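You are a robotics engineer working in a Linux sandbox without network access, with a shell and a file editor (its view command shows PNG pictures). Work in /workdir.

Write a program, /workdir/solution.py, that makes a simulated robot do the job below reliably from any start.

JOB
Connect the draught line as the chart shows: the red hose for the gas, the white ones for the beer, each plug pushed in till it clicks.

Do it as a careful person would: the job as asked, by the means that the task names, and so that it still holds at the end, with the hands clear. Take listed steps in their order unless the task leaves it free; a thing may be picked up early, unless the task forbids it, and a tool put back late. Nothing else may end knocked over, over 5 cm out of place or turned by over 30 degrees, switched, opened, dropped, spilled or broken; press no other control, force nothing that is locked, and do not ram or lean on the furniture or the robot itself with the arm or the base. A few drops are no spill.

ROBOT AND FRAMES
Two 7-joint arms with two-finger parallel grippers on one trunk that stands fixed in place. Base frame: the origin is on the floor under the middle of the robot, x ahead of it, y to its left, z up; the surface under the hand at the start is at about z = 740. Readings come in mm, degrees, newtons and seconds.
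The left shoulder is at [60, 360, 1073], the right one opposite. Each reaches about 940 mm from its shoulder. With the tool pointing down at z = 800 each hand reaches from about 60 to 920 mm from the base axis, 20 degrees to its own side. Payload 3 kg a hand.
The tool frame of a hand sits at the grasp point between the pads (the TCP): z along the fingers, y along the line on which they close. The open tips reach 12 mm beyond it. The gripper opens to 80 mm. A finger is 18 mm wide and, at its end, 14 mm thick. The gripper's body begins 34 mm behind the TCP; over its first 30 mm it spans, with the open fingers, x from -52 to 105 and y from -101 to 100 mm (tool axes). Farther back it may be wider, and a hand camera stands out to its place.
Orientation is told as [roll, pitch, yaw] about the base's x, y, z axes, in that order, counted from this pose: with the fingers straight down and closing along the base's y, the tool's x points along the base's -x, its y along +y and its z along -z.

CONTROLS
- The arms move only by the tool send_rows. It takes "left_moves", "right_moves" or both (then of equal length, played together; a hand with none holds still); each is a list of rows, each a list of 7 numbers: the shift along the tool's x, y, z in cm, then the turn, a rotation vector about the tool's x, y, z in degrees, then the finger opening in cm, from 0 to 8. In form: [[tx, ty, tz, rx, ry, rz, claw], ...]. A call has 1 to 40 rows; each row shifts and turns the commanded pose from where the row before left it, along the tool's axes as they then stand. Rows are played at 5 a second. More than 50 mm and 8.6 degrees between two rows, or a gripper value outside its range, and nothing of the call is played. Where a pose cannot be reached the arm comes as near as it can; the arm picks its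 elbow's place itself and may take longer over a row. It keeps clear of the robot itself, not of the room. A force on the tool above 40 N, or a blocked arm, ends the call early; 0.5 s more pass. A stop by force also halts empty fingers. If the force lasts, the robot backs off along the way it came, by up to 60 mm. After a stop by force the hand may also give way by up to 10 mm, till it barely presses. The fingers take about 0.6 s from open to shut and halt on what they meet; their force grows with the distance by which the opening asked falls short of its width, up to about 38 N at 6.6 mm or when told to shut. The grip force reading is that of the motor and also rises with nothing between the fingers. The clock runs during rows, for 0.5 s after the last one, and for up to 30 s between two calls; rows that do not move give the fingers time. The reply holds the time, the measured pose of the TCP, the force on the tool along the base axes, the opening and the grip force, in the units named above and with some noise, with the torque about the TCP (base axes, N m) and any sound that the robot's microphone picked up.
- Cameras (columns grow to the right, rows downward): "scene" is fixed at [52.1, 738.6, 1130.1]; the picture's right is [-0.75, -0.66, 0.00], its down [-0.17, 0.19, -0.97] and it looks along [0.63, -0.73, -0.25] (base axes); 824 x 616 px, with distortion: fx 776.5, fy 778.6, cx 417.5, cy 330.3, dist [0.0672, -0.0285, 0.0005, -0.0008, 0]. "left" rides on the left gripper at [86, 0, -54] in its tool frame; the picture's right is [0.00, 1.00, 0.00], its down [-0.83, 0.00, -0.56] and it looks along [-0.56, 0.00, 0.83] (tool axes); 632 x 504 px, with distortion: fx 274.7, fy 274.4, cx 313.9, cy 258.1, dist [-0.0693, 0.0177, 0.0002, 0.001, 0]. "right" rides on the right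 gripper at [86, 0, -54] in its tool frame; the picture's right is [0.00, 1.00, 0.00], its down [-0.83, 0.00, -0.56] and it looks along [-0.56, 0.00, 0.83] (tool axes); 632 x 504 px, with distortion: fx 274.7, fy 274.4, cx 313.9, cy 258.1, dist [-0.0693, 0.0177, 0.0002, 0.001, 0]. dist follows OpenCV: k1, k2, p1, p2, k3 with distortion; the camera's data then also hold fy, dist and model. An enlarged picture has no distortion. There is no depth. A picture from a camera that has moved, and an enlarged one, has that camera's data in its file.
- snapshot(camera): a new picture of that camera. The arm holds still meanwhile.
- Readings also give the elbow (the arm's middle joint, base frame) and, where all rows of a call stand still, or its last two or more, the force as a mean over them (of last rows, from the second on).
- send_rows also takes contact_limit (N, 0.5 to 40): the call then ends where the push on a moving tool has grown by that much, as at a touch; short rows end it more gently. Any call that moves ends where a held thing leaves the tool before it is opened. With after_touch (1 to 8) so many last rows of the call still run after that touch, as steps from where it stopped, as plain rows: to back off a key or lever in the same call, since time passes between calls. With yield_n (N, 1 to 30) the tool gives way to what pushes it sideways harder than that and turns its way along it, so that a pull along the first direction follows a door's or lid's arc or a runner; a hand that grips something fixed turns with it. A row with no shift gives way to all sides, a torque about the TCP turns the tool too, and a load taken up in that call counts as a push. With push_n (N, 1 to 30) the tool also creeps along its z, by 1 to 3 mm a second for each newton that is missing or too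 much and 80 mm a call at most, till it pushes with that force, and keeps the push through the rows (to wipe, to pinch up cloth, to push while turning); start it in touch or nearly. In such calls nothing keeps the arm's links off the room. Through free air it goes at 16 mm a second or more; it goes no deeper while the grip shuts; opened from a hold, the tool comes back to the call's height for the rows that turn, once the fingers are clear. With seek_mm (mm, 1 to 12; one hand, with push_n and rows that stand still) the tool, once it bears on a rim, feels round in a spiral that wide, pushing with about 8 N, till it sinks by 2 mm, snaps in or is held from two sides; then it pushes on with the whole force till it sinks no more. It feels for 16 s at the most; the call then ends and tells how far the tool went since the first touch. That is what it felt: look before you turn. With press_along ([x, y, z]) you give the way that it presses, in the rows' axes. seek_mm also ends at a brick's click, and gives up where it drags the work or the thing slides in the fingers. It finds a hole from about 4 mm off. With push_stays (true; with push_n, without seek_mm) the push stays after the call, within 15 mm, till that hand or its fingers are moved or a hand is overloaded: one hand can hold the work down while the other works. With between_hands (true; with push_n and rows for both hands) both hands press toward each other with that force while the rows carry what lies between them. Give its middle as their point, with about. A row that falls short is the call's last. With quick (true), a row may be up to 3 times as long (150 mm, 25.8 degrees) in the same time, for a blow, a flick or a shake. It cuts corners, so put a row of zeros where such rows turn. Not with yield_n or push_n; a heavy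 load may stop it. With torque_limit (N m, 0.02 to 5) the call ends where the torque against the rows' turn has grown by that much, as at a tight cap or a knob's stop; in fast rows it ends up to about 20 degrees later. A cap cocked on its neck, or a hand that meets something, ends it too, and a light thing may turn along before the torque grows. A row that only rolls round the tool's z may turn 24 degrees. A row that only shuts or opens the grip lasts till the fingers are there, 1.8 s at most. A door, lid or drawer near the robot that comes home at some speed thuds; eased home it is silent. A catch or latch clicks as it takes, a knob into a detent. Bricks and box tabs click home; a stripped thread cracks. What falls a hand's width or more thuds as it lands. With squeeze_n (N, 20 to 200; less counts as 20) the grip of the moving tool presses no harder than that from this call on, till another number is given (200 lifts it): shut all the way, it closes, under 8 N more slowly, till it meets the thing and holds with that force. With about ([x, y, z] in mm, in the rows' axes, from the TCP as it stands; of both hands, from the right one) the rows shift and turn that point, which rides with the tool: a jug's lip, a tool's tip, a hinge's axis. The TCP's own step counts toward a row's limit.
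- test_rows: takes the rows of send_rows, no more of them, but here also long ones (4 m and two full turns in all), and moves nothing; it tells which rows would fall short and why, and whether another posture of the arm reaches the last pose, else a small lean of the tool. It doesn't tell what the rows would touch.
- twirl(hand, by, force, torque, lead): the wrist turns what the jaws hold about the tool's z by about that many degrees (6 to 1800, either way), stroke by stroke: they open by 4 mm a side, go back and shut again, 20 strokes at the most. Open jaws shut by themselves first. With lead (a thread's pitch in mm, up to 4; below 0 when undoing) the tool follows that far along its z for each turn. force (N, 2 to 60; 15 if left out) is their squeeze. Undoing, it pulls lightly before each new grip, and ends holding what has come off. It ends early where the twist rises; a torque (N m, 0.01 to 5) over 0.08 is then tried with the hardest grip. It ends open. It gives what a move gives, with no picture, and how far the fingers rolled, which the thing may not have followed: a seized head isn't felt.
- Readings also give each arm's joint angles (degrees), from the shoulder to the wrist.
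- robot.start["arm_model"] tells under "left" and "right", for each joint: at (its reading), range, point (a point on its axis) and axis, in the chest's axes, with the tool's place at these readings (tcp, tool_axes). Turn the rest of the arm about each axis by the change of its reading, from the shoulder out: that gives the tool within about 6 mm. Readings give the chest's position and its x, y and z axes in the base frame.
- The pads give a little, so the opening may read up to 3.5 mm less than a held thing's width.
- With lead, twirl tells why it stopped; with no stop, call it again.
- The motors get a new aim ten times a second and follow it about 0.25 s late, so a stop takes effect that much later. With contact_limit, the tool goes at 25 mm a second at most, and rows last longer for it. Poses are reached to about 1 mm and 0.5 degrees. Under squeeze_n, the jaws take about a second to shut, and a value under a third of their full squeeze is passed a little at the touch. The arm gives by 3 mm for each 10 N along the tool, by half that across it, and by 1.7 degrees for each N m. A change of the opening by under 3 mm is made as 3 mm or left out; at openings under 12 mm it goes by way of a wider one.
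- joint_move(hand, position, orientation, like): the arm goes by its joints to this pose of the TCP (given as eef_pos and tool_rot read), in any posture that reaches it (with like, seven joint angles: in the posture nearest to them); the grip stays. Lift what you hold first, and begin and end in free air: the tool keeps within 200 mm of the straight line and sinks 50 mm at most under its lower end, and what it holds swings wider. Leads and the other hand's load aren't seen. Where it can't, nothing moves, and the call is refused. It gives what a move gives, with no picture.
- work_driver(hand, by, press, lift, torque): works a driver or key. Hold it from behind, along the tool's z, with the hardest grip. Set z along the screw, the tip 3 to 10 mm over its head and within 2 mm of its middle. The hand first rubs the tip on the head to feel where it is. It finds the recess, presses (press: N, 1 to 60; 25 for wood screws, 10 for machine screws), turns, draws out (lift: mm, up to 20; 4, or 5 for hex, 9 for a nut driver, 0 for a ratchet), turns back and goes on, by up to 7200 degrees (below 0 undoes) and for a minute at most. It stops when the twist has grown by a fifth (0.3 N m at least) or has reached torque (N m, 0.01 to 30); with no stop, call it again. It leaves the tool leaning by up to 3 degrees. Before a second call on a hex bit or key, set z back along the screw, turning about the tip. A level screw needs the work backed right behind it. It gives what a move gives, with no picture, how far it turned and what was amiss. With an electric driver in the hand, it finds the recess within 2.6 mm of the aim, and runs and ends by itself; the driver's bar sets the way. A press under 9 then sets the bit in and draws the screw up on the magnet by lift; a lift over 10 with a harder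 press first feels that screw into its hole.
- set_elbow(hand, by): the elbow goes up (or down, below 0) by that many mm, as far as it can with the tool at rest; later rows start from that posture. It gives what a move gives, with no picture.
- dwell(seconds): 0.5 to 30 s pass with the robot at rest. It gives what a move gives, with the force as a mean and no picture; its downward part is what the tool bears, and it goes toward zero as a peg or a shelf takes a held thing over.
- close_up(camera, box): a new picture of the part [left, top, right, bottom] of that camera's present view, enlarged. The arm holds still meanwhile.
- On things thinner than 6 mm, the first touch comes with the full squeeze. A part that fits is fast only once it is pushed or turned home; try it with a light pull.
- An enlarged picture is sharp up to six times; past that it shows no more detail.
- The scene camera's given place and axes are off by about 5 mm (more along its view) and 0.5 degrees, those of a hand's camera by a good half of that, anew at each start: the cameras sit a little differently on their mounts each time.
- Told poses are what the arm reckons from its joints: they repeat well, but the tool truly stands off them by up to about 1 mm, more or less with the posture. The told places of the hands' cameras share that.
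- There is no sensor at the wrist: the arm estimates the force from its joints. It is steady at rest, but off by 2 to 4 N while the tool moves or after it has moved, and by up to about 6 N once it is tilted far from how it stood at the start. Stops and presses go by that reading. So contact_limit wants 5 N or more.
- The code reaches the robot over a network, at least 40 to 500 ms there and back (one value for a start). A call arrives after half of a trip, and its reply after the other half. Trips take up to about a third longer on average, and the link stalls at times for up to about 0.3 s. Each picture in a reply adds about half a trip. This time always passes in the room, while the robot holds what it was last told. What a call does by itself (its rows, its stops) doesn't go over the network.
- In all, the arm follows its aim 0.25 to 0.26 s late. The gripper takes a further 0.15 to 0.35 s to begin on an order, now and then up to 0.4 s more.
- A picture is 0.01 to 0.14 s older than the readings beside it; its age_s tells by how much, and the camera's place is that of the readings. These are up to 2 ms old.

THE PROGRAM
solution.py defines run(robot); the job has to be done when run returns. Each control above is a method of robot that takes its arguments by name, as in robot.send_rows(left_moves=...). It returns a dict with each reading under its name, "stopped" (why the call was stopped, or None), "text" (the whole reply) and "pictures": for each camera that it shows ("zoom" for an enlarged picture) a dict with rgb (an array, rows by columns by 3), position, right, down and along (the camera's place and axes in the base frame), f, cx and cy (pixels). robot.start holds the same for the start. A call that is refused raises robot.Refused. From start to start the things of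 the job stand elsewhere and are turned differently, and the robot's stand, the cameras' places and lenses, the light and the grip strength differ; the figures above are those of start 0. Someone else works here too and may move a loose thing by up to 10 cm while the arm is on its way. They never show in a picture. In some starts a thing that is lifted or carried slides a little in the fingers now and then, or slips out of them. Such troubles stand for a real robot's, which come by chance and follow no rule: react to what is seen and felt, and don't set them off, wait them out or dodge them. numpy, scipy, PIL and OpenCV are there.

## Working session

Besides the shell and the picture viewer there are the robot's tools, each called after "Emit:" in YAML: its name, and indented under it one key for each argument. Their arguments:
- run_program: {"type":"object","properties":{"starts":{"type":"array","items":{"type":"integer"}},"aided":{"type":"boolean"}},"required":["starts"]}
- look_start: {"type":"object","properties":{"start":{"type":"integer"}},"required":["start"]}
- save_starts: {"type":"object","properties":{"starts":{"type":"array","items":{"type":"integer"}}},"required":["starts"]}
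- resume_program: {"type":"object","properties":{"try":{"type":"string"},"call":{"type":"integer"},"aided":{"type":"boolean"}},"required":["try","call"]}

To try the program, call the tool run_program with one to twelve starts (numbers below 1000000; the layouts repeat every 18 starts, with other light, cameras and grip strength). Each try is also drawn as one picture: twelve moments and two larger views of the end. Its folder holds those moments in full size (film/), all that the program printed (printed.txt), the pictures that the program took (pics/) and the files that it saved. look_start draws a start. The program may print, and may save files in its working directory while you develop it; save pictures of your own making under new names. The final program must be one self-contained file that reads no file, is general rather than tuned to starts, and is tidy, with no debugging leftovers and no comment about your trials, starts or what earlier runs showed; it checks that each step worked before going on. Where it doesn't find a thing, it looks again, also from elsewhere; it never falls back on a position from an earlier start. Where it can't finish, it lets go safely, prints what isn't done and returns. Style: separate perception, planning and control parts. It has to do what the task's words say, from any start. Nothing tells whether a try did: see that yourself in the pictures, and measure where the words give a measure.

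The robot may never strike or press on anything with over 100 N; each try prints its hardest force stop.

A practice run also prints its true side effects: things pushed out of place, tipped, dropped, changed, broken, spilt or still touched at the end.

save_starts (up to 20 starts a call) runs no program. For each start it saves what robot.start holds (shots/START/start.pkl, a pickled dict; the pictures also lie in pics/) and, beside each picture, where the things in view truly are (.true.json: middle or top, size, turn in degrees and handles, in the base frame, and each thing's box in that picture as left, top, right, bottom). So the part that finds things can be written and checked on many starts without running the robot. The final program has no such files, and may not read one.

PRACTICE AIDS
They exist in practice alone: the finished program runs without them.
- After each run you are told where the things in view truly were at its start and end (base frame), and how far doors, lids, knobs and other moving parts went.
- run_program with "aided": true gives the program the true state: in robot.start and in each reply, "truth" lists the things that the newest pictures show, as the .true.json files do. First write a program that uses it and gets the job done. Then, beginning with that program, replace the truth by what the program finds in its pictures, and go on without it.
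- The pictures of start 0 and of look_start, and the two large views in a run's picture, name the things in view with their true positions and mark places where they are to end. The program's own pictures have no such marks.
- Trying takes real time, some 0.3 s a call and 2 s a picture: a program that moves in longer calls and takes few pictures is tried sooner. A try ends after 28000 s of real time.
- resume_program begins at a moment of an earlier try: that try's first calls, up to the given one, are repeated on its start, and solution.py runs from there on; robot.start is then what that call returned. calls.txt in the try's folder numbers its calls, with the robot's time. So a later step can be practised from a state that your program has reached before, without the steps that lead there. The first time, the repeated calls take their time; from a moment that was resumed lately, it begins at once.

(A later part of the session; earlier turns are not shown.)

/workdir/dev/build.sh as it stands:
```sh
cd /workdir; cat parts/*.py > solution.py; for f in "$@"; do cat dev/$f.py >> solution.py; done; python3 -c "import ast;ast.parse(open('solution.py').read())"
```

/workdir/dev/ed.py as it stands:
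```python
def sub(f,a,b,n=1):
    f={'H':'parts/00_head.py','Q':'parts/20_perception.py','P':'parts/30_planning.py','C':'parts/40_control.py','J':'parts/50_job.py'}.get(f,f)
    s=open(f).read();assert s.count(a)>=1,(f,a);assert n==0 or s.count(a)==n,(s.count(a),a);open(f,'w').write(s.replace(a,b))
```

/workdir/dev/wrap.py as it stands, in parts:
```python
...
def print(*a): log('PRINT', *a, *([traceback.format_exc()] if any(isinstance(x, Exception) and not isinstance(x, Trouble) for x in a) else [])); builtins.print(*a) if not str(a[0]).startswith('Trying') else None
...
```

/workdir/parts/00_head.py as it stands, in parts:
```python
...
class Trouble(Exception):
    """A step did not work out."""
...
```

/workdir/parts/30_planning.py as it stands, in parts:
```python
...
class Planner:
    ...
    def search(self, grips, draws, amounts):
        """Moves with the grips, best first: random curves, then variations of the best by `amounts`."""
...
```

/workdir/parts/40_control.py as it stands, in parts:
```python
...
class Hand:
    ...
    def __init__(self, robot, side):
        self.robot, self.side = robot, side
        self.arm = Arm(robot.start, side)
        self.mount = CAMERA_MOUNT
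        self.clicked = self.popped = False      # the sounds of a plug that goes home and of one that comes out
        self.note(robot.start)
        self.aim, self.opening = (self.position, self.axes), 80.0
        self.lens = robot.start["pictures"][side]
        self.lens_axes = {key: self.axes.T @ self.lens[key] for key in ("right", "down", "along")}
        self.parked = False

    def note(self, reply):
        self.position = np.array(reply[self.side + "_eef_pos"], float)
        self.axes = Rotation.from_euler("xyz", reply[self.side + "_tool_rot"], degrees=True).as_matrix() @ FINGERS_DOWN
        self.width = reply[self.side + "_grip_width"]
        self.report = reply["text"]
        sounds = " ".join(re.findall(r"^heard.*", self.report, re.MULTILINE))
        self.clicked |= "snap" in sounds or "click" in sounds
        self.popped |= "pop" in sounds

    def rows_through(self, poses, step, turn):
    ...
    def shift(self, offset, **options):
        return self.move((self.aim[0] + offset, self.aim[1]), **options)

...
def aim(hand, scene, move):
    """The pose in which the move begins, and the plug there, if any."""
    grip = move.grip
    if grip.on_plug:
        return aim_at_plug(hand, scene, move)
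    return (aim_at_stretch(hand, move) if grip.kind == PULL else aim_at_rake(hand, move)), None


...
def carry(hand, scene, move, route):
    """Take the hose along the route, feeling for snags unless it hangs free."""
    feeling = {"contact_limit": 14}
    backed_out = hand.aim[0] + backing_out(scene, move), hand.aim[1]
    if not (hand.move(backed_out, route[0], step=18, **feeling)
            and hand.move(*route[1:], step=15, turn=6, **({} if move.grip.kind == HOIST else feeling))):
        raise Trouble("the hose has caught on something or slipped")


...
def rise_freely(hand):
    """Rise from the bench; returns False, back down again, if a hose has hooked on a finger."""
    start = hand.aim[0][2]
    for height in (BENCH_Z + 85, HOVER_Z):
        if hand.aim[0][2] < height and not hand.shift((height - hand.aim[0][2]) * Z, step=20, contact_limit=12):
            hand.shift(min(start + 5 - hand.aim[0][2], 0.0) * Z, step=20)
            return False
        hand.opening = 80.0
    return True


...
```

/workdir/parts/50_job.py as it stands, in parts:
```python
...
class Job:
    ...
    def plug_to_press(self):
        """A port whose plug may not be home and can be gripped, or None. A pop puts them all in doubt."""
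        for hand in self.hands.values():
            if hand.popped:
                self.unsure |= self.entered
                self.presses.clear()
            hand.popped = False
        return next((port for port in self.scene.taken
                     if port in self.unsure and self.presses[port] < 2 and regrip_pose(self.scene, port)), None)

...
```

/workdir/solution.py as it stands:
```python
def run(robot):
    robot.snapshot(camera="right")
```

```bash
cd /workdir; sh dev/build.sh wrap res; cat > /tmp/t.py <<'EOF'
import glob,re,collections
C=collections.Counter()
for f in sorted(glob.glob('runs/04[347]*/log.txt')):
    L=open(f).read().split('\n');mv=''
    for i,l in enumerate(L):
        if l.startswith('MOVE'): mv=l[:40]
        m=re.search(r'stopped in row.*?: (.*)',l)
        if m:
            z=float(re.search(r'\[(.*?)\]',l)[1].split()[2]);x=float(re.search(r'\[(.*?)\]',l)[1].split()[0])
            F=re.search(r'F (\[.*?\])',l)[1];w=re.search(r' w (\S+)',l)[1]
            fx=float(F[1:].split(',')[0])
            if fx<-15: C['push']+=1;continue
            if z<765 : C['low']+=1;continue
            print(f[5:-8],mv,x,z,F,w,m[1][:60])
print(C)
EOF
python /tmp/t.py
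```

```text
043_start102 MOVE insert white right TAP IN link 21 [ 723.8 799.6 [0.3, -0.1, -0.1] 15.8 it sank and bears again, or is held from two sides; the comm
043_start102 MOVE insert white right TAP IN link 21 [ 723.8 799.6 [-1.8, -0.6, 1.4] 15.8 the force on the tool changed by as much as was asked; the c
043_start102 MOVE insert white right COOLER OUT link  716.2 799.9 [1.8, 0.4, 1.8] 15.5 the force on the tool passed its limit at 40 N (the readings
043_start102 MOVE insert white right COOLER OUT link  716.3 799.9 [-0.7, -0.8, 2.7] 15.5 the force on the tool changed by as much as was asked; the c
043_start102 MOVE insert white right FILTER OUT link  724.1 800.1 [-1.8, -1.4, 0.2] 15.8 it sank and bears again, or is held from two sides; the comm
043_start102 MOVE insert white right FILTER OUT link  724.1 800.1 [-0.7, -1.4, 0.0] 15.8 the force on the tool changed by as much as was asked; the c
043_start102 MOVE insert white right COOLER IN link 2 716.7 799.5 [1.0, -0.1, -0.3] 15.5 it sank and bears again, or is held from two sides; the comm
043_start102 MOVE insert red left CO2 OUT link 0 [630 721.6 798.8 [-2.6, 2.5, 1.4] 15.5 it sank and bears again, or is held from two sides; the comm
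043_start102 MOVE insert red left CO2 OUT link 0 [630 721.6 798.8 [-1.9, 3.1, 0.8] 15.5 the force on the tool changed by as much as was asked; the c
043_start102 MOVE insert red left KEG GAS link 21 [64 722.1 799.2 [-1.7, 2.1, 4.1] 16.8 it sank and bears again, or is held from two sides; the comm
043_start102 MOVE insert red left KEG GAS link 21 [64 722.1 799.1 [-1.2, 1.8, 2.7] 16.8 the force on the tool changed by as much as was asked; the c
043_start102 MOVE hoist white left None link 21 [635. 635.7 816.2 [2.7, -0.5, -1.5] 0.0 the held thing left the tool; the commanded pose is now the 
043_start102 MOVE insert white left FILTER IN link 0  722.9 800.2 [-1.1, 1.3, -1.6] 15.5 it sank and bears again, or is held from two sides; the comm
043_start102 MOVE insert white left FILTER IN link 0  722.9 800.2 [-1.7, 1.8, -1.3] 15.5 the force on the tool changed by as much as was asked; the c
043_start102 MOVE insert white left KEG BEER link 21  722.0 800.1 [-2.3, 1.7, 1.2] 15.8 it sank and bears again, or is held from two sides; the comm
043_start102 MOVE insert white left KEG BEER link 21  722.0 800.1 [-1.9, 1.7, 0.6] 15.8 the force on the tool changed by as much as was asked; the c
043_start103 MOVE insert red left CO2 OUT link 0 [736 767.1 799.7 [-2.4, -0.6, 0.1] 16.7 it sank and bears again, or is held from two sides; the comm
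043_start103 MOVE insert red left KEG GAS link 21 [68 774.7 800.1 [-2.5, -1.2, -1.0] 16.0 it sank and bears again, or is held from two sides; the comm
043_start103 MOVE insert red left KEG GAS link 21 [68 774.7 800.0 [-2.5, -0.9, -1.1] 16.0 the force on the tool changed by as much as was asked; the c
043_start103 MOVE insert white right TAP IN link 0 [  772.1 800.0 [-2.0, 0.8, -0.1] 15.8 it sank and bears again, or is held from two sides; the comm
043_start103 MOVE insert white right TAP IN link 0 [  772.2 800.1 [-1.1, 0.6, -1.0] 15.8 the force on the tool changed by as much as was asked; the c
043_start103 MOVE insert white right COOLER OUT link  763.6 800.6 [-0.2, 0.0, -0.6] 15.8 it sank and bears again, or is held from two sides; the comm
043_start103 MOVE insert white right COOLER OUT link  763.6 800.6 [-1.5, 0.0, 0.2] 15.8 the force on the tool changed by as much as was asked; the c
043_start103 MOVE insert white right FILTER OUT link  772.3 800.0 [-2.0, 0.2, -0.3] 15.8 it sank and bears again, or is held from two sides; the comm
043_start103 MOVE insert white right FILTER OUT link  772.3 800.0 [-2.0, 0.2, -0.5] 15.8 the force on the tool changed by as much as was asked; the c
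043_start103 MOVE insert white right COOLER IN link 2 760.3 801.4 [0.3, 0.7, 0.2] 15.8 it sank and bears again, or is held from two sides; the comm
043_start103 MOVE insert white right COOLER IN link 2 764.9 800.1 [-5.0, -2.3, 1.2] 15.8 the force on the tool passed its limit at 45 N (the readings
043_start103 MOVE insert white right FILTER IN link 2 765.4 800.5 [-2.7, -0.1, -0.2] 16.0 it sank and bears again, or is held from two sides; the comm
043_start103 MOVE insert white left KEG BEER link 21  767.6 801.1 [-2.1, 0.4, -0.3] 16.0 it sank and bears again, or is held from two sides; the comm
043_start104 MOVE insert white right COOLER OUT link  765.2 800.4 [-1.1, -2.9, -0.8] 15.7 it sank and bears again, or is held from two sides; the comm
043_start104 MOVE insert white right COOLER OUT link  765.2 800.4 [-1.3, -2.7, -0.4] 15.7 the force on the tool changed by as much as was asked; the c
043_start104 MOVE insert white right TAP IN link 21 [ 770.8 800.8 [-4.5, -1.8, 1.4] 15.7 it sank and bears again, or is held from two sides; the comm
043_start104 MOVE insert white right TAP IN link 21 [ 770.8 800.8 [-3.1, -1.2, -0.1] 15.7 the force on the tool changed by as much as was asked; the c
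043_start104 MOVE hoist red left None link 21 [647.7  648.2 816.9 [0.5, 0.1, -1.3] 0.0 the held thing left the tool; the commanded pose is now the 
043_start104 MOVE insert red left CO2 OUT link 0 [707 770.4 799.3 [-1.3, -2.6, -1.1] 15.7 it sank and bears again, or is held from two sides; the comm
043_start104 MOVE insert red left CO2 OUT link 0 [707 770.4 799.3 [-0.7, -2.3, -0.6] 15.7 the force on the tool changed by as much as was asked; the c
043_start104 MOVE insert red left KEG GAS link 21 [61 771.6 796.9 [-6.1, -0.8, -1.3] 16.8 it sank and bears again, or is held from two sides; the comm
043_start104 MOVE insert red left KEG GAS link 21 [61 771.6 796.8 [-5.0, -0.4, -1.8] 16.8 the force on the tool changed by as much as was asked; the c
043_start104 MOVE insert white left COOLER IN link 0  758.1 800.0 [-0.9, -0.6, 0.1] 15.7 it sank and bears again, or is held from two sides; the comm
043_start104 MOVE insert white right FILTER OUT link  763.2 802.7 [-2.7, -3.1, -2.9] 15.7 it sank and bears again, or is held from two sides; the comm
043_start104 MOVE insert white right FILTER OUT link  772.2 799.2 [-7.8, -5.1, -0.3] 15.7 the force on the tool passed its limit at 40 N (the readings
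043_start104 MOVE insert white left FILTER IN link 0  770.7 799.2 [-3.9, 0.7, -1.1] 15.7 it sank and bears again, or is held from two sides; the comm
043_start104 MOVE insert white left FILTER IN link 0  770.7 799.2 [-1.7, 0.1, -1.9] 15.7 the force on the tool changed by as much as was asked; the c
043_start104 MOVE insert white left KEG BEER link 21  770.5 797.9 [-4.4, -1.9, 3.4] 16.1 it sank and bears again, or is held from two sides; the comm
043_start104 MOVE insert white left KEG BEER link 21  770.5 797.9 [-3.1, -1.8, 1.9] 16.1 the force on the tool changed by as much as was asked; the c
043_start105 MOVE insert white right COOLER OUT link  765.7 799.4 [-1.0, -0.8, -1.4] 15.5 it sank and bears again, or is held from two sides; the comm
043_start105 MOVE insert white right COOLER OUT link  765.7 799.4 [-0.5, -1.4, -1.1] 15.5 the force on the tool changed by as much as was asked; the c
043_start105 MOVE insert white right TAP IN link 21 [ 769.8 800.6 [-1.6, -1.5, 0.0] 16.0 it sank and bears again, or is held from two sides; the comm
043_start105 MOVE insert white right TAP IN link 21 [ 769.9 800.6 [-4.9, 0.0, 2.4] 16.0 the force on the tool changed by as much as was asked; the c
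043_start105 MOVE insert white right TAP IN link 21 [ 774.2 799.4 [-4.3, -0.8, 2.8] 15.8 the force on the tool changed by as much as was asked; the c
043_start105 MOVE insert red left CO2 OUT link 21 [68 766.9 799.0 [-0.9, 1.6, -1.6] 16.0 it sank and bears again, or is held from two sides; the comm
043_start105 MOVE insert red left CO2 OUT link 21 [68 770.0 798.7 [8.2, 1.3, -2.3] 16.0 the force on the tool changed by as much as was asked; the c
043_start105 MOVE insert red left KEG GAS link 21 [71 770.8 799.5 [-4.3, 1.2, 1.7] 15.8 it sank and bears again, or is held from two sides; the comm
043_start105 MOVE insert red left KEG GAS link 21 [71 770.8 799.5 [-3.5, 0.6, 0.9] 15.8 the force on the tool changed by as much as was asked; the c
043_start105 MOVE insert white left KEG BEER link 0 [ 761.5 804.1 [-3.9, 1.3, 0.6] 15.8 it sank and bears again, or is held from two sides; the comm
043_start105 MOVE insert white right FILTER IN link 2 766.6 802.5 [-2.4, -0.8, -0.7] 15.8 it sank and bears again, or is held from two sides; the comm
043_start105 MOVE insert white right FILTER IN link 2 766.9 802.2 [-5.7, -1.3, 0.6] 15.8 the force on the tool changed by as much as was asked; the c
043_start105 MOVE insert white right FILTER OUT link  768.5 800.9 [-2.3, -1.3, 1.0] 16.0 it sank and bears again, or is held from two sides; the comm
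043_start105 MOVE insert white right FILTER OUT link  768.7 800.9 [-3.8, -0.2, 2.8] 15.8 the force on the tool changed by as much as was asked; the c
043_start105 MOVE insert white right FILTER OUT link  770.0 800.8 [-4.0, -2.3, 0.8] 15.8 the force on the tool passed its limit at 44 N (the readings
043_start105 MOVE insert white right FILTER OUT link  675.4 770.5 [1.1, -2.6, 1.2] 15.8 the force on the tool changed by as much as was asked; the c
043_start105 MOVE insert white right FILTER OUT link  765.5 803.0 [-1.7, -1.8, 1.0] 16.0 it sank and bears again, or is held from two sides; the comm
043_start105 MOVE insert white right FILTER OUT link  765.7 802.8 [-4.7, -2.2, 3.2] 15.8 the force on the tool changed by as much as was asked; the c
043_start105 MOVE insert white right FILTER OUT link  774.0 799.5 [-8.3, -1.2, 3.8] 15.8 the force on the tool passed its limit at 41 N (the readings
043_start105 MOVE insert white left COOLER IN link 21 757.9 802.8 [-4.9, 2.1, 0.7] 15.5 it sank and bears again, or is held from two sides; the comm
043_start105 MOVE insert white left COOLER IN link 21 765.0 800.7 [-5.2, 2.6, 1.2] 15.5 the force on the tool changed by as much as was asked; the c
043_start106 MOVE insert white right TAP IN link 21 [ 767.9 799.4 [-0.4, -0.5, -1.6] 15.6 the force on the tool passed its limit at 40 N (the readings
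043_start106 MOVE insert white right TAP IN link 21 [ 768.1 799.4 [-4.0, -1.0, 1.0] 15.6 the force on the tool changed by as much as was asked; the c
043_start106 MOVE insert white right TAP IN link 21 [ 773.3 800.5 [-0.3, -0.3, -1.5] 15.6 the force on the tool passed its limit at 41 N (the readings
043_start106 MOVE insert white right COOLER OUT link  762.5 800.8 [-1.1, -0.1, -2.7] 15.6 the force on the tool passed its limit at 40 N (the readings
043_start106 MOVE insert white right COOLER OUT link  763.0 800.6 [-0.1, -1.0, -0.1] 15.6 the force on the tool passed its limit at 47 N (the readings
043_start106 MOVE insert white right COOLER OUT link  759.8 799.5 [-2.3, 0.3, -0.3] 15.6 the force on the tool changed by as much as was asked; the c
043_start106 MOVE insert white right FILTER OUT link  772.7 799.9 [-0.8, -0.3, -3.0] 15.6 it sank and bears again, or is held from two sides; the comm
043_start106 MOVE insert white right FILTER OUT link  772.7 799.9 [-0.6, -0.3, -2.6] 15.6 the force on the tool changed by as much as was asked; the c
043_start106 MOVE insert white right COOLER IN link 2 765.8 800.0 [-0.8, -2.2, -1.5] 15.6 it sank and bears again, or is held from two sides; the comm
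043_start106 MOVE insert red left CO2 OUT link 21 [71 771.7 801.4 [-6.8, -3.2, -0.2] 15.6 it sank and bears again, or is held from two sides; the comm
043_start106 MOVE insert red left CO2 OUT link 21 [71 771.8 801.5 [-5.3, -2.8, -1.5] 15.6 the force on the tool changed by as much as was asked; the c
043_start106 MOVE insert red left KEG GAS link 21 [68 771.5 802.8 [-5.7, -1.1, 1.7] 15.6 it sank and bears again, or is held from two sides; the comm
043_start106 MOVE insert red left KEG GAS link 21 [68 771.5 802.8 [-3.4, -0.7, -0.2] 15.6 the force on the tool changed by as much as was asked; the c
043_start106 MOVE insert white left KEG BEER link 0 [ 773.0 799.9 [-3.9, 0.6, -1.4] 15.6 it sank and bears again, or is held from two sides; the comm
043_start106 MOVE insert white left KEG BEER link 0 [ 773.0 799.9 [-2.5, 0.1, -1.5] 15.6 the force on the tool changed by as much as was asked; the c
043_start106 MOVE insert white right FILTER IN link 2 630.6 768.3 [-0.9, -1.5, 2.4] 24.5 the force on the tool changed by as much as was asked; the c
043_start106 MOVE insert white right FILTER IN link 2 763.8 802.1 [-1.4, -1.0, -1.3] 15.6 it sank and bears again, or is held from two sides; the comm
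043_start106 MOVE insert white right FILTER IN link 2 764.2 801.8 [-5.5, -2.1, 0.7] 15.6 the force on the tool changed by as much as was asked; the c
043_start106 MOVE insert white right FILTER IN link 2 772.0 798.8 [-3.9, -2.5, 0.2] 15.6 the force on the tool passed its limit at 42 N (the readings
043_start107 MOVE insert red left CO2 OUT link 21 [56 621.7 799.1 [-3.1, 0.2, -2.1] 15.8 it sank and bears again, or is held from two sides; the comm
043_start107 MOVE insert red left CO2 OUT link 21 [56 621.7 799.1 [-3.6, 0.5, -1.8] 15.8 the force on the tool changed by as much as was asked; the c
043_start107 MOVE insert red left KEG GAS link 21 [50 617.8 800.7 [0.2, 0.5, -2.3] 16.6 it sank and bears again, or is held from two sides; the comm
043_start107 MOVE insert white right TAP IN link 21 [ 621.4 799.6 [-1.0, -1.1, 0.8] 15.6 it sank and bears again, or is held from two sides; the comm
043_start107 MOVE insert white right COOLER OUT link  614.3 799.9 [-2.6, -0.4, -0.8] 15.6 it sank and bears again, or is held from two sides; the comm
043_start107 MOVE insert white right FILTER OUT link  621.3 800.8 [-3.3, 0.6, -0.2] 15.6 it sank and bears again, or is held from two sides; the comm
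043_start107 MOVE insert white right COOLER IN link 2 614.5 799.6 [-1.6, -0.5, -2.6] 15.6 it sank and bears again, or is held from two sides; the comm
043_start107 MOVE insert white left KEG BEER link 0 [ 622.2 799.0 [-1.1, 0.0, -0.9] 15.8 it sank and bears again, or is held from two sides; the comm
043_start107 MOVE insert white left KEG BEER link 0 [ 622.2 799.1 [-0.8, 0.8, -1.1] 15.8 the force on the tool changed by as much as was asked; the c
043_start107 MOVE insert white left FILTER IN link 21 621.4 799.9 [-0.9, 2.8, -0.9] 15.6 it sank and bears again, or is held from two sides; the comm
043_start107 MOVE insert white left FILTER IN link 21 621.4 799.9 [-1.4, 2.9, -1.0] 15.6 the force on the tool changed by as much as was asked; the c
043_start108 MOVE insert red left CO2 OUT link 0 [622 672.6 798.6 [-3.6, 0.2, 1.6] 15.7 it sank and bears again, or is held from two sides; the comm
043_start108 MOVE insert red left CO2 OUT link 0 [622 672.6 798.6 [-3.4, 0.0, 1.0] 15.7 the force on the tool changed by as much as was asked; the c
043_start108 MOVE insert red left KEG GAS link 21 [57 667.8 800.3 [-2.7, 1.2, -1.2] 15.7 it sank and bears again, or is held from two sides; the comm
043_start108 MOVE insert white right TAP IN link 21 [ 671.6 799.7 [-3.2, 0.6, 2.3] 15.7 it sank and bears again, or is held from two sides; the comm
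< truncated lines 101-361 >
... sides; the comm
047_start120 MOVE insert red left KEG GAS link 21 [64 722.2 800.5 [-4.4, 1.1, 0.0] 16.6 it sank and bears again, or is held from two sides; the comm
047_start120 MOVE insert white left FILTER IN link 21 714.4 802.1 [-2.7, 0.1, -0.7] 16.0 it sank and bears again, or is held from two sides; the comm
047_start120 MOVE insert white left KEG BEER link 21  717.1 802.0 [-4.6, -1.4, 0.6] 16.0 it sank and bears again, or is held from two sides; the comm
047_start121 MOVE insert red left CO2 OUT link 21 [72 767.4 798.6 [-2.6, -0.1, 2.9] 16.7 it sank and bears again, or is held from two sides; the comm
047_start121 MOVE insert red left KEG GAS link 21 [68 772.1 799.0 [0.3, 0.3, 2.1] 16.8 it sank and bears again, or is held from two sides; the comm
047_start121 MOVE insert white right TAP IN link 0 [  773.2 800.0 [-1.2, -0.7, -0.6] 15.9 it sank and bears again, or is held from two sides; the comm
047_start121 MOVE insert white right COOLER OUT link  765.7 799.7 [-4.3, 1.0, -0.2] 15.7 it sank and bears again, or is held from two sides; the comm
047_start121 MOVE insert white right FILTER OUT link  771.6 799.6 [-2.7, 0.3, -1.7] 15.9 it sank and bears again, or is held from two sides; the comm
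047_start121 MOVE insert white right COOLER IN link 2 765.2 799.5 [-2.7, -0.5, -2.3] 15.8 it sank and bears again, or is held from two sides; the comm
047_start121 MOVE insert white right FILTER IN link 0 771.9 800.3 [-6.3, 1.2, 3.8] 15.9 it sank and bears again, or is held from two sides; the comm
047_start121 MOVE insert white left KEG BEER link 21  771.3 799.0 [0.0, 0.4, 3.6] 15.9 it sank and bears again, or is held from two sides; the comm
047_start124 MOVE insert white right TAP IN link 0 [  771.4 799.6 [-5.9, 0.0, 1.7] 15.9 it sank and bears again, or is held from two sides; the comm
047_start124 MOVE insert white right COOLER OUT link  764.4 798.9 [-1.2, 0.9, -0.7] 15.7 it sank and bears again, or is held from two sides; the comm
047_start124 MOVE insert white right FILTER OUT link  772.0 799.6 [-3.5, -1.2, 0.5] 15.9 it sank and bears again, or is held from two sides; the comm
047_start124 MOVE insert white right COOLER IN link 2 765.2 799.4 [-1.8, 1.4, 1.5] 15.7 it sank and bears again, or is held from two sides; the comm
047_start124 MOVE insert red left CO2 OUT link 21 [72 771.2 799.6 [-1.8, -0.1, 2.5] 15.9 it sank and bears again, or is held from two sides; the comm
047_start124 MOVE insert red left KEG GAS link 21 [68 772.1 799.4 [-4.2, -1.8, 1.4] 15.9 it sank and bears again, or is held from two sides; the comm
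047_start124 MOVE insert white left KEG BEER link 21  772.6 800.2 [-2.4, -1.4, 0.4] 15.7 it sank and bears again, or is held from two sides; the comm
047_start124 MOVE insert white right FILTER IN link 2 771.6 800.5 [-1.9, 1.2, 2.8] 15.7 it sank and bears again, or is held from two sides; the comm
047_start125 MOVE insert red left CO2 OUT link 0 [564 621.7 799.5 [-0.4, 0.8, 0.4] 15.6 it sank and bears again, or is held from two sides; the comm
047_start125 MOVE insert red left KEG GAS link 21 [50 615.2 800.4 [1.4, 0.8, 0.7] 16.7 it sank and bears again, or is held from two sides; the comm
047_start125 MOVE insert white right TAP IN link 21 [ 561.7 771.6 [0.1, -2.7, 4.5] 15.5 the force on the tool changed by as much as was asked; the c
047_start125 MOVE insert white right TAP IN link 21 [ 621.8 800.4 [-4.1, -0.7, 1.7] 15.6 it sank and bears again, or is held from two sides; the comm
047_start125 MOVE insert white right COOLER OUT link  614.4 798.6 [-3.4, -0.4, 1.1] 15.6 it sank and bears again, or is held from two sides; the comm
047_start125 MOVE insert white left FILTER OUT link 2 623.0 801.6 [-1.6, 1.5, 0.7] 15.6 it sank and bears again, or is held from two sides; the comm
047_start125 MOVE insert white right COOLER IN link 2 614.6 799.6 [-3.0, -1.8, 2.9] 15.6 it sank and bears again, or is held from two sides; the comm
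047_start125 MOVE insert white left KEG BEER link 21  621.9 801.0 [-0.3, -1.0, -1.9] 15.6 it sank and bears again, or is held from two sides; the comm
047_start125 MOVE insert white left FILTER IN link 21 622.2 799.9 [1.4, 0.2, -1.1] 15.8 it sank and bears again, or is held from two sides; the comm
047_start126 MOVE insert red left CO2 OUT link 21 [61 672.4 799.2 [-2.1, -0.9, -0.1] 15.9 it sank and bears again, or is held from two sides; the comm
047_start126 MOVE insert red left KEG GAS link 21 [57 672.1 799.1 [-5.1, 0.3, 1.7] 15.9 it sank and bears again, or is held from two sides; the comm
047_start126 MOVE insert white right TAP IN link 21 [ 672.6 799.7 [-3.3, -2.2, 1.3] 15.9 it sank and bears again, or is held from two sides; the comm
047_start126 MOVE insert white right COOLER OUT link  657.8 800.7 [-3.4, -0.3, -0.8] 15.5 it sank and bears again, or is held from two sides; the comm
047_start126 MOVE insert white right FILTER OUT link  671.8 799.9 [-2.4, -1.4, 2.5] 15.9 it sank and bears again, or is held from two sides; the comm
047_start126 MOVE insert white right COOLER IN link 2 659.6 801.9 [-1.0, -2.4, 0.7] 15.5 it sank and bears again, or is held from two sides; the comm
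047_start126 MOVE insert white right COOLER IN link 2 660.8 801.2 [-2.9, -3.2, 2.1] 15.5 the force on the tool changed by as much as was asked; the c
047_start126 MOVE insert white left KEG BEER link 0 [ 673.0 800.6 [0.5, -2.5, -1.4] 15.5 it sank and bears again, or is held from two sides; the comm
047_start126 MOVE insert white left FILTER IN link 21 673.2 801.2 [-3.9, -0.6, -1.5] 15.5 it sank and bears again, or is held from two sides; the comm
047_start127 MOVE hoist white right None link 0 [517. 515.7 805.2 [0.9, 0.5, 0.5] 0.0 the held thing left the tool; the commanded pose is now the 
047_start127 MOVE hoist white right None link 21 [511 510.3 791.4 [0.8, 1.9, -0.3] 0.0 the held thing left the tool; the commanded pose is now the 
047_start127 MOVE insert white right TAP IN link 0 [  621.5 800.4 [-1.0, 1.0, 0.6] 15.6 it sank and bears again, or is held from two sides; the comm
047_start127 MOVE insert white right COOLER OUT link  614.6 799.9 [-2.4, -0.5, 0.9] 15.6 it sank and bears again, or is held from two sides; the comm
047_start127 MOVE insert white right FILTER OUT link  621.0 800.1 [3.3, 0.0, -0.5] 15.6 it sank and bears again, or is held from two sides; the comm
047_start127 MOVE insert white right COOLER IN link 2 613.5 800.8 [0.2, 0.1, 1.0] 15.6 it sank and bears again, or is held from two sides; the comm
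047_start127 MOVE insert white left FILTER IN link 21 623.1 800.3 [-2.8, -0.6, -1.5] 15.6 it sank and bears again, or is held from two sides; the comm
047_start127 MOVE insert white right KEG BEER link 21 621.0 801.1 [0.3, -0.1, 1.2] 15.9 it sank and bears again, or is held from two sides; the comm
047_start127 MOVE insert red left CO2 OUT link 0 [506 623.7 799.8 [-5.0, 0.7, -2.5] 15.6 it sank and bears again, or is held from two sides; the comm
047_start127 MOVE insert red left KEG GAS link 21 [44 624.4 798.9 [-3.6, -0.2, -1.3] 16.8 it sank and bears again, or is held from two sides; the comm
047_start128 MOVE insert red left CO2 OUT link 21 [57 671.2 799.5 [-1.4, -1.5, 0.6] 15.6 it sank and bears again, or is held from two sides; the comm
047_start128 MOVE insert red left KEG GAS link 21 [61 665.8 799.4 [-0.3, -0.1, -1.2] 16.0 it sank and bears again, or is held from two sides; the comm
047_start128 MOVE insert white right TAP IN link 21 [ 671.8 799.7 [-2.7, 1.3, 0.8] 15.6 it sank and bears again, or is held from two sides; the comm
047_start128 MOVE insert white right COOLER OUT link  664.6 799.7 [-1.9, 0.3, -0.2] 15.6 it sank and bears again, or is held from two sides; the comm
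047_start128 MOVE insert white right FILTER OUT link  672.3 800.2 [-2.4, 0.6, -2.1] 15.6 it sank and bears again, or is held from two sides; the comm
047_start128 MOVE insert white right COOLER IN link 2 663.5 799.3 [-2.0, 0.3, 0.1] 16.0 it sank and bears again, or is held from two sides; the comm
047_start128 MOVE insert white left KEG BEER link 21  671.9 800.0 [-0.8, -0.3, -3.1] 15.6 it sank and bears again, or is held from two sides; the comm
047_start128 MOVE insert white left FILTER IN link 21 672.1 798.9 [-1.0, -2.1, -1.5] 15.8 it sank and bears again, or is held from two sides; the comm
047_start129 MOVE insert red left CO2 OUT link 0 [573 722.3 799.2 [-1.1, 0.4, -1.0] 15.7 it sank and bears again, or is held from two sides; the comm
047_start129 MOVE insert red left KEG GAS link 21 [67 721.9 798.9 [-1.7, -0.2, -1.2] 16.7 it sank and bears again, or is held from two sides; the comm
047_start129 MOVE insert white right TAP IN link 21 [ 722.5 799.4 [0.4, -0.6, -1.3] 15.7 it sank and bears again, or is held from two sides; the comm
047_start129 MOVE insert white right COOLER OUT link  714.4 799.9 [2.1, -0.1, 0.2] 15.7 it sank and bears again, or is held from two sides; the comm
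047_start129 MOVE insert white left KEG BEER link 0 [ 722.0 799.4 [-6.2, -0.1, 0.0] 15.7 it sank and bears again, or is held from two sides; the comm
047_start129 MOVE insert white left FILTER IN link 21 722.9 800.0 [-3.1, 0.3, 1.0] 15.7 it sank and bears again, or is held from two sides; the comm
047_start129 MOVE hoist white right None link 0 [490. 489.9 787.0 [1.4, 0.6, -1.7] 0.0 the held thing left the tool; the commanded pose is now the 
047_start129 MOVE insert white left COOLER IN link 21 715.6 799.6 [-2.7, -0.3, -1.6] 15.7 it sank and bears again, or is held from two sides; the comm
047_start129 MOVE insert white left FILTER OUT link 2 722.3 800.2 [-1.7, -0.8, -0.8] 15.7 it sank and bears again, or is held from two sides; the comm
047_start130 MOVE insert white right TAP IN link 21 [ 671.2 800.7 [0.8, 1.5, 0.0] 15.6 it sank and bears again, or is held from two sides; the comm
047_start130 MOVE insert white right COOLER OUT link  660.3 801.6 [1.0, -0.9, -0.7] 15.6 it sank and bears again, or is held from two sides; the comm
047_start130 MOVE insert white right COOLER OUT link  665.9 800.5 [-1.2, -1.2, 1.1] 15.6 the force on the tool passed its limit at 40 N (the readings
047_start130 MOVE insert white right FILTER OUT link  672.2 800.2 [-1.2, 0.5, 0.3] 15.6 it sank and bears again, or is held from two sides; the comm
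047_start130 MOVE insert white right COOLER IN link 2 665.2 799.1 [-2.0, -0.4, 0.9] 15.6 it sank and bears again, or is held from two sides; the comm
047_start130 MOVE insert red left CO2 OUT link 21 [59 667.9 798.5 [-2.6, 1.0, 0.1] 15.8 it sank and bears again, or is held from two sides; the comm
047_start130 MOVE insert red left CO2 OUT link 21 [59 667.9 798.5 [-4.5, 2.4, -0.7] 15.8 the force on the tool changed by as much as was asked; the c
047_start130 MOVE insert red left KEG GAS link 21 [58 670.6 798.7 [-2.9, -0.1, 0.0] 15.8 it sank and bears again, or is held from two sides; the comm
047_start130 MOVE insert white left KEG BEER link 0 [ 670.5 799.6 [0.3, -0.8, -2.4] 15.6 it sank and bears again, or is held from two sides; the comm
047_start130 MOVE insert white left FILTER IN link 21 670.6 798.6 [-8.8, 2.4, 2.4] 15.6 it sank and bears again, or is held from two sides; the comm
047_start131 MOVE insert red left CO2 OUT link 0 [713 771.1 798.6 [-5.6, 0.9, 0.3] 15.9 it sank and bears again, or is held from two sides; the comm
047_start131 MOVE insert red left KEG GAS link 21 [70 772.1 799.8 [-5.0, 1.3, 2.8] 16.5 it sank and bears again, or is held from two sides; the comm
047_start131 MOVE insert white right TAP IN link 0 [7 770.2 800.9 [-2.5, 1.3, 1.1] 15.6 it sank and bears again, or is held from two sides; the comm
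047_start131 MOVE insert white left COOLER OUT link 2 761.0 801.2 [-2.3, 1.2, 0.7] 15.6 it sank and bears again, or is held from two sides; the comm
047_start131 MOVE insert white left COOLER OUT link 2 761.4 801.0 [-2.1, 0.8, 0.5] 15.6 the force on the tool changed by as much as was asked; the c
047_start131 MOVE insert white right FILTER OUT link  771.9 799.7 [-2.0, -0.1, 2.6] 15.6 it sank and bears again, or is held from two sides; the comm
047_start131 MOVE insert white left COOLER IN link 21 765.1 800.2 [-3.3, 2.2, 1.0] 15.6 it sank and bears again, or is held from two sides; the comm
047_start131 MOVE insert white left KEG BEER link 0 [ 773.3 800.4 [-4.6, 1.3, 0.6] 15.6 it sank and bears again, or is held from two sides; the comm
047_start131 MOVE insert white left FILTER IN link 21 773.3 800.1 [-5.1, 2.1, 1.7] 15.6 it sank and bears again, or is held from two sides; the comm
047_start132 MOVE insert white left COOLER OUT link 0 607.8 801.6 [-1.4, 1.2, 0.4] 15.9 it sank and bears again, or is held from two sides; the comm
047_start132 MOVE insert white left COOLER OUT link 0 608.3 801.3 [-1.7, 1.4, 0.3] 15.9 the force on the tool changed by as much as was asked; the c
047_start132 MOVE insert white right TAP IN link 21 [ 622.0 800.0 [-4.2, -0.2, 2.6] 15.9 it sank and bears again, or is held from two sides; the comm
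047_start132 MOVE insert white right FILTER OUT link  613.8 802.1 [-2.8, 0.3, 1.2] 15.6 it sank and bears again, or is held from two sides; the comm
047_start132 MOVE insert white right COOLER IN link 2 615.2 799.1 [-1.9, -2.6, 0.7] 15.9 it sank and bears again, or is held from two sides; the comm
047_start132 MOVE insert red left CO2 OUT link 0 [499 622.4 798.9 [-0.8, -1.0, -0.1] 15.6 it sank and bears again, or is held from two sides; the comm
047_start132 MOVE insert red left KEG GAS link 21 [45 622.5 798.5 [1.5, 0.7, -1.9] 16.8 it sank and bears again, or is held from two sides; the comm
047_start132 MOVE insert white right FILTER IN link 2 621.2 799.5 [-5.8, -1.7, 0.4] 15.9 it sank and bears again, or is held from two sides; the comm
047_start132 MOVE insert white right KEG BEER link 21 620.8 799.3 [-3.4, -2.0, 0.6] 16.8 it sank and bears again, or is held from two sides; the comm
047_start134 MOVE insert red left CO2 OUT link 21 [65 721.1 799.0 [-1.0, 0.3, -1.4] 15.6 it sank and bears again, or is held from two sides; the comm
047_start134 MOVE insert red left KEG GAS link 21 [64 721.8 799.2 [-3.8, 0.6, 3.2] 16.1 it sank and bears again, or is held from two sides; the comm
047_start134 MOVE insert white right TAP IN link 0 [  721.3 798.6 [-2.6, 1.3, 0.1] 15.6 it sank and bears again, or is held from two sides; the comm
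047_start134 MOVE insert white right COOLER OUT link  713.7 801.2 [-1.5, -1.1, -2.0] 15.6 it sank and bears again, or is held from two sides; the comm
047_start134 MOVE insert white right FILTER OUT link  720.6 800.0 [-2.7, 0.1, 0.1] 15.6 it sank and bears again, or is held from two sides; the comm
047_start134 MOVE insert white right COOLER IN link 2 714.4 800.1 [0.4, 0.3, -1.2] 15.6 it sank and bears again, or is held from two sides; the comm
047_start134 MOVE insert white left KEG BEER link 21  720.7 800.9 [-1.6, 1.1, -0.7] 15.8 it sank and bears again, or is held from two sides; the comm
047_start134 MOVE insert white right FILTER IN link 2 722.0 798.8 [0.0, 1.4, 0.3] 16.1 it sank and bears again, or is held from two sides; the comm
Counter({'low': 9})
```

```bash
cd /workdir; export OMP_NUM_THREADS=1; cat > /tmp/e1.py <<'EOF'
exec(open('/workdir/dev/ed.py').read())
sub('C','''        self.clicked = self.popped = False      # the sounds of a plug that goes home and of one that comes out
''','''        self.clicked = False    # a plug was heard to go home
        self.tugged = False     # a hose has held the hand back, or a plug was heard to come out
''')
sub('C','''        self.popped |= "pop" in sounds
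''','''        self.tugged |= "pop" in sounds
''')
sub('C','''        raise Trouble("the hose has caught on something or slipped")
''','''        hand.tugged |= hand.width > 2
        raise Trouble("the hose has caught on something or slipped")
''')
sub('C','''            hand.shift(min(start + 5 - hand.aim[0][2], 0.0) * Z, step=20)
            return False
''','''            hand.tugged = True
            hand.shift(min(start + 5 - hand.aim[0][2], 0.0) * Z, step=20)
            return False
''')
sub('J','''A pop puts them all in doubt."""
        for hand in self.hands.values():
            if hand.popped:
                self.unsure |= self.entered
                self.presses.clear()
            hand.popped = False
''','''A tug puts them all in doubt."""
        for hand in self.hands.values():
            if hand.tugged:
                self.unsure |= self.entered
                self.presses.clear()
            hand.tugged = False
''')
EOF
python /tmp/e1.py; grep -n popped parts/*.py dev/*.py; cat > /tmp/t.py <<'EOF'
import glob,re,collections
C=collections.Counter()
for f in sorted(glob.glob('runs/04[347]*/log.txt')):
    L=open(f).read().split('\n');mv=''
    for i,l in enumerate(L):
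        if l.startswith('MOVE'): mv=l[:40]
        m=re.search(r'stopped in row.*?: (.*)',l)
        if m and 'force' in m[1]:
            p=[float(v) for v in re.search(r'\[(.*?)\]',l)[1].split()];w=float(re.search(r' w (\S+)',l)[1])
            if p[2]>810 or (w>19 and p[2]>775) or ('insert' not in mv and w<19): print(f[5:-8],mv,p,w,m[1][:50])
EOF
python /tmp/t.py | head -20; grep -c "^TEST\|fall" /dev/null
```

```text
043_start104 MOVE hoist white left None link 0 [ 633. [658.5, 88.0, 763.7] 15.4 the force on the tool changed by as much as was as
043_start104 MOVE hoist white left None link 21 [ 681 [679.0, 98.4, 764.1] 15.0 the force on the tool changed by as much as was as
043_start105 MOVE rake white right None link None [ 7 [569.3, -223.4, 752.8] 15.5 the force on the tool passed its limit at 40 N (th
043_start105 MOVE rake white right None link None [ 7 [628.5, -223.3, 752.8] 15.2 the force on the tool passed its limit at 40 N (th
043_start111 MOVE insert white right FILTER OUT link  [658.0, -112.1, 816.3] 15.6 the force on the tool changed by as much as was as
043_start113 MOVE hoist white left None link 21 [642. [641.1, 4.9, 763.8] 15.0 the force on the tool changed by as much as was as
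044_start123 MOVE hoist white left None link 21 [565. [562.2, 149.6, 761.3] 15.4 the force on the tool changed by as much as was as
0
```

```bash
cd /workdir; grep -A14 "MOVE rake" runs/043_start105/log.txt | cut -c1-230 | head -34; grep -c "MOVE rake" runs/04[347]*/log.txt | grep -v ":0"
```

```text
MOVE rake white right None link None [ 721.7 -222.7    0. ] cost 9.69 0.30 [ 566.9 -222.7    0. ]
   196.0 l [ 349.7  480.1 1120. ] [0.0, -0.2, 0.1] F [1.6, 1.0, 0.5] w 80.0 J [-22, -45, 0, 151, 0, 73, -22]
   199.2 r [ 722.1 -222.4  989.8] [0.2, -0.1, -0.1] F [0.9, -0.3, -1.4] w 79.8 J [10, 26, 1, 93, 0, 59, 12]
   201.1 r [ 721.8 -222.7  879.8] [0.2, 0.1, -0.1] F [1.5, -2.8, 0.6] w 15.2 J [10, 35, 1, 97, -1, 47, 12]
   STRETCH [ 694.9 -220.2  743. ] (np.float64(3.0), np.float32(0.9990626))
   202.5 r [ 721.7 -222.7  879.9] [0.2, 0.1, -0.1] F [1.5, -2.6, 0.6] w 15.2 J [10, 35, 1, 97, -1, 47, 12]
   TEST 19 True
   204.4 r [ 721.8 -222.6  802.9] [0.2, 0.1, -0.1] F [1.7, -0.2, 0.4] w 15.2 J [10, 43, 1, 96, -1, 40, 12]
   207.2 r [ 721.7 -222.8  752.9] [0.2, 0.1, -0.1] F [1.4, -1.2, 0.9] w 15.2 J [10, 48, 1, 94, -1, 36, 12]
   208.4 r [ 721.7 -222.8  752.8] [0.2, 0.1, -0.1] F [1.3, -1.2, 0.7] w 15.2 J [10, 48, 1, 94, -1, 36, 12]
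   216.2 r [ 569.3 -223.4  752.8] [0.2, 0.1, 0.0] F [-0.2, -1.0, -1.4] w 15.5 J [13, 32, 1, 129, -1, 18, 16] stops so far: 1, the hardest at 40 N stopped in row 17 (right hand): the force on the tool passed its limit at 40 N (the 
   219.9 r [ 628.5 -223.3  752.8] [0.2, 0.1, -0.1] F [0.1, -0.9, -0.5] w 15.2 J [11, 37, 1, 117, -1, 25, 14] stops so far: 2, the hardest at 40 N stopped in row 8 (right hand): the force on the tool passed its limit at 40 N (the r
   223.6 r [ 628.6 -223.1  824.7] [0.2, 0.1, -0.1] F [2.0, 0.0, -1.4] w 15.2 J [11, 28, 1, 119, -1, 32, 14] stops so far: 2, the hardest at 40 N
   231.0 r [ 629.2 -222.6  990.2] [0.2, 0.1, -0.1] F [1.5, -2.0, 0.7] w 80.0 J [11, 11, 2, 116, 0, 52, 13] stops so far: 2, the hardest at 40 N
PRINT Trying anew: the hose has caught on something or slipped
runs/043_start103/log.txt:1
runs/043_start104/log.txt:1
runs/043_start105/log.txt:1
runs/043_start106/log.txt:2
runs/043_start109/log.txt:1
runs/043_start111/log.txt:1
runs/043_start112/log.txt:1
runs/044_start114/log.txt:1
runs/044_start115/log.txt:1
runs/044_start116/log.txt:2
runs/044_start117/log.txt:2
runs/044_start122/log.txt:1
runs/044_start123/log.txt:1
runs/047_start121/log.txt:1
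runs/047_start124/log.txt:2
runs/047_start127/log.txt:1
runs/047_start129/log.txt:1
runs/047_start130/log.txt:1
runs/047_start132/log.txt:2
runs/047_start134/log.txt:1
```

```bash
cd /workdir; sh dev/build.sh wrap res
```

```text
(no output)
```

Emit:
resume_program:
  try: "048_start166"
  call: 753

```text
start 166: the program ran to its end; ended at 2084 s after 51 calls; force stops 0; side effects: none; picture: runs/060_start166/film.png
truly, at the start (base frame, mm): red hose middle [580.0, 205.0, 744.0]; hose plug middle [598.0, 72.0, 748.0], turned 23.0 degrees; hose plug middle [651.0, 91.0, 748.0], turned 23.0 degrees; white hose middle [484.0, 150.0, 744.0]; hose plug middle [457.0, 18.0, 748.0], turned 4.0 degrees; hose plug middle [513.0, 18.0, 748.0], turned 4.0 degrees; white hose middle [655.0, -266.0, 744.0]; hose plug middle [603.0, -156.0, 748.0], turned 36.0 degrees; hose plug middle [652.0, -128.0, 748.0], turned 38.0 degrees; white hose middle [506.0, -193.0, 744.0]; hose plug middle [447.0, -72.0, 748.0], turned 18.0 degrees; hose plug middle [501.0, -59.0, 748.0], turned 18.0 degrees; notched divider middle [515.0, 345.0, 780.0], turned 0.0 degrees; stubby bottle middle [647.0, 357.0, 824.0], turned -15.0 degrees; stubby bottle middle [647.0, 443.0, 824.0], turned -40.0 degrees; stubby bottle middle [733.0, 357.0, 824.0], turned -65.0 degrees
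truly, at the end (base frame, mm): red hose middle [551.0, 200.0, 770.0]; hose plug middle [679.0, 149.0, 792.0], turned -93.0 degrees; hose plug middle [679.0, 250.0, 792.0], turned -89.0 degrees; white hose middle [573.0, -41.0, 786.0]; hose plug middle [679.0, 101.0, 792.0], turned -81.0 degrees; hose plug middle [679.0, -176.0, 792.0], turned -90.0 degrees; white hose middle [566.0, -188.0, 768.0]; hose plug middle [679.0, -77.0, 792.0], turned -51.0 degrees; hose plug middle [679.0, -320.0, 792.0], turned -68.0 degrees; white hose middle [560.0, -119.0, 768.0]; hose plug middle [679.0, -13.0, 792.0], turned -62.0 degrees; hose plug middle [679.0, -224.0, 792.0], turned 18.0 degrees; thumb nut middle [462.0, 485.0, 747.0], turned -90.0 degrees; thumb nut middle [462.0, 430.0, 747.0], turned -90.0 degrees; notched divider middle [515.0, 345.0, 780.0], turned 0.0 degrees; locking peg middle [517.0, 446.0, 749.0], turned -90.0 degrees
All four lines are connected.
pI presses 0 cpu 12
```

Emit:
resume_program:
  try: "048_start166"
  call: 275

```text
start 166: the program ran to its end; ended at 1224 s after 223 calls; force stops 0; side effects: none; picture: runs/061_start166/film.png
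truly, at the start (base frame, mm): red hose middle [580.0, 205.0, 744.0]; hose plug middle [598.0, 72.0, 748.0], turned 23.0 degrees; hose plug middle [651.0, 91.0, 748.0], turned 23.0 degrees; white hose middle [484.0, 150.0, 744.0]; hose plug middle [457.0, 18.0, 748.0], turned 4.0 degrees; hose plug middle [513.0, 18.0, 748.0], turned 4.0 degrees; white hose middle [655.0, -266.0, 744.0]; hose plug middle [603.0, -156.0, 748.0], turned 36.0 degrees; hose plug middle [652.0, -128.0, 748.0], turned 38.0 degrees; white hose middle [506.0, -193.0, 744.0]; hose plug middle [447.0, -72.0, 748.0], turned 18.0 degrees; hose plug middle [501.0, -59.0, 748.0], turned 18.0 degrees; notched divider middle [515.0, 345.0, 780.0], turned 0.0 degrees; stubby bottle middle [647.0, 357.0, 824.0], turned -15.0 degrees; stubby bottle middle [647.0, 443.0, 824.0], turned -40.0 degrees; stubby bottle middle [733.0, 357.0, 824.0], turned -65.0 degrees
truly, at the end (base frame, mm): red hose middle [551.0, 202.0, 771.0]; hose plug middle [679.0, 149.0, 792.0], turned -90.0 degrees; hose plug middle [679.0, 250.0, 792.0], turned -90.0 degrees; white hose middle [569.0, -38.0, 777.0]; hose plug middle [679.0, 101.0, 792.0], turned 58.0 degrees; hose plug middle [679.0, -176.0, 792.0], turned 88.0 degrees; white hose middle [566.0, -187.0, 768.0]; hose plug middle [679.0, -77.0, 792.0], turned 3.0 degrees; hose plug middle [679.0, -320.0, 792.0], turned -84.0 degrees; white hose middle [560.0, -118.0, 768.0]; hose plug middle [679.0, -13.0, 792.0], turned 13.0 degrees; hose plug middle [679.0, -224.0, 792.0], turned 61.0 degrees; thumb nut middle [462.0, 485.0, 747.0], turned -90.0 degrees; thumb nut middle [462.0, 430.0, 747.0], turned -90.0 degrees; notched divider middle [515.0, 345.0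, 780.0], turned 0.0 degrees; locking peg middle [517.0, 446.0, 749.0], turned -90.0 degrees
All four lines are connected.
hphIrpIpIpI presses 0 cpu 62
```

```bash
cd /workdir; rm -rf old/parts_v13; cp -r parts old/parts_v13; sh dev/build.sh wrap
```

```text
(no output)
```

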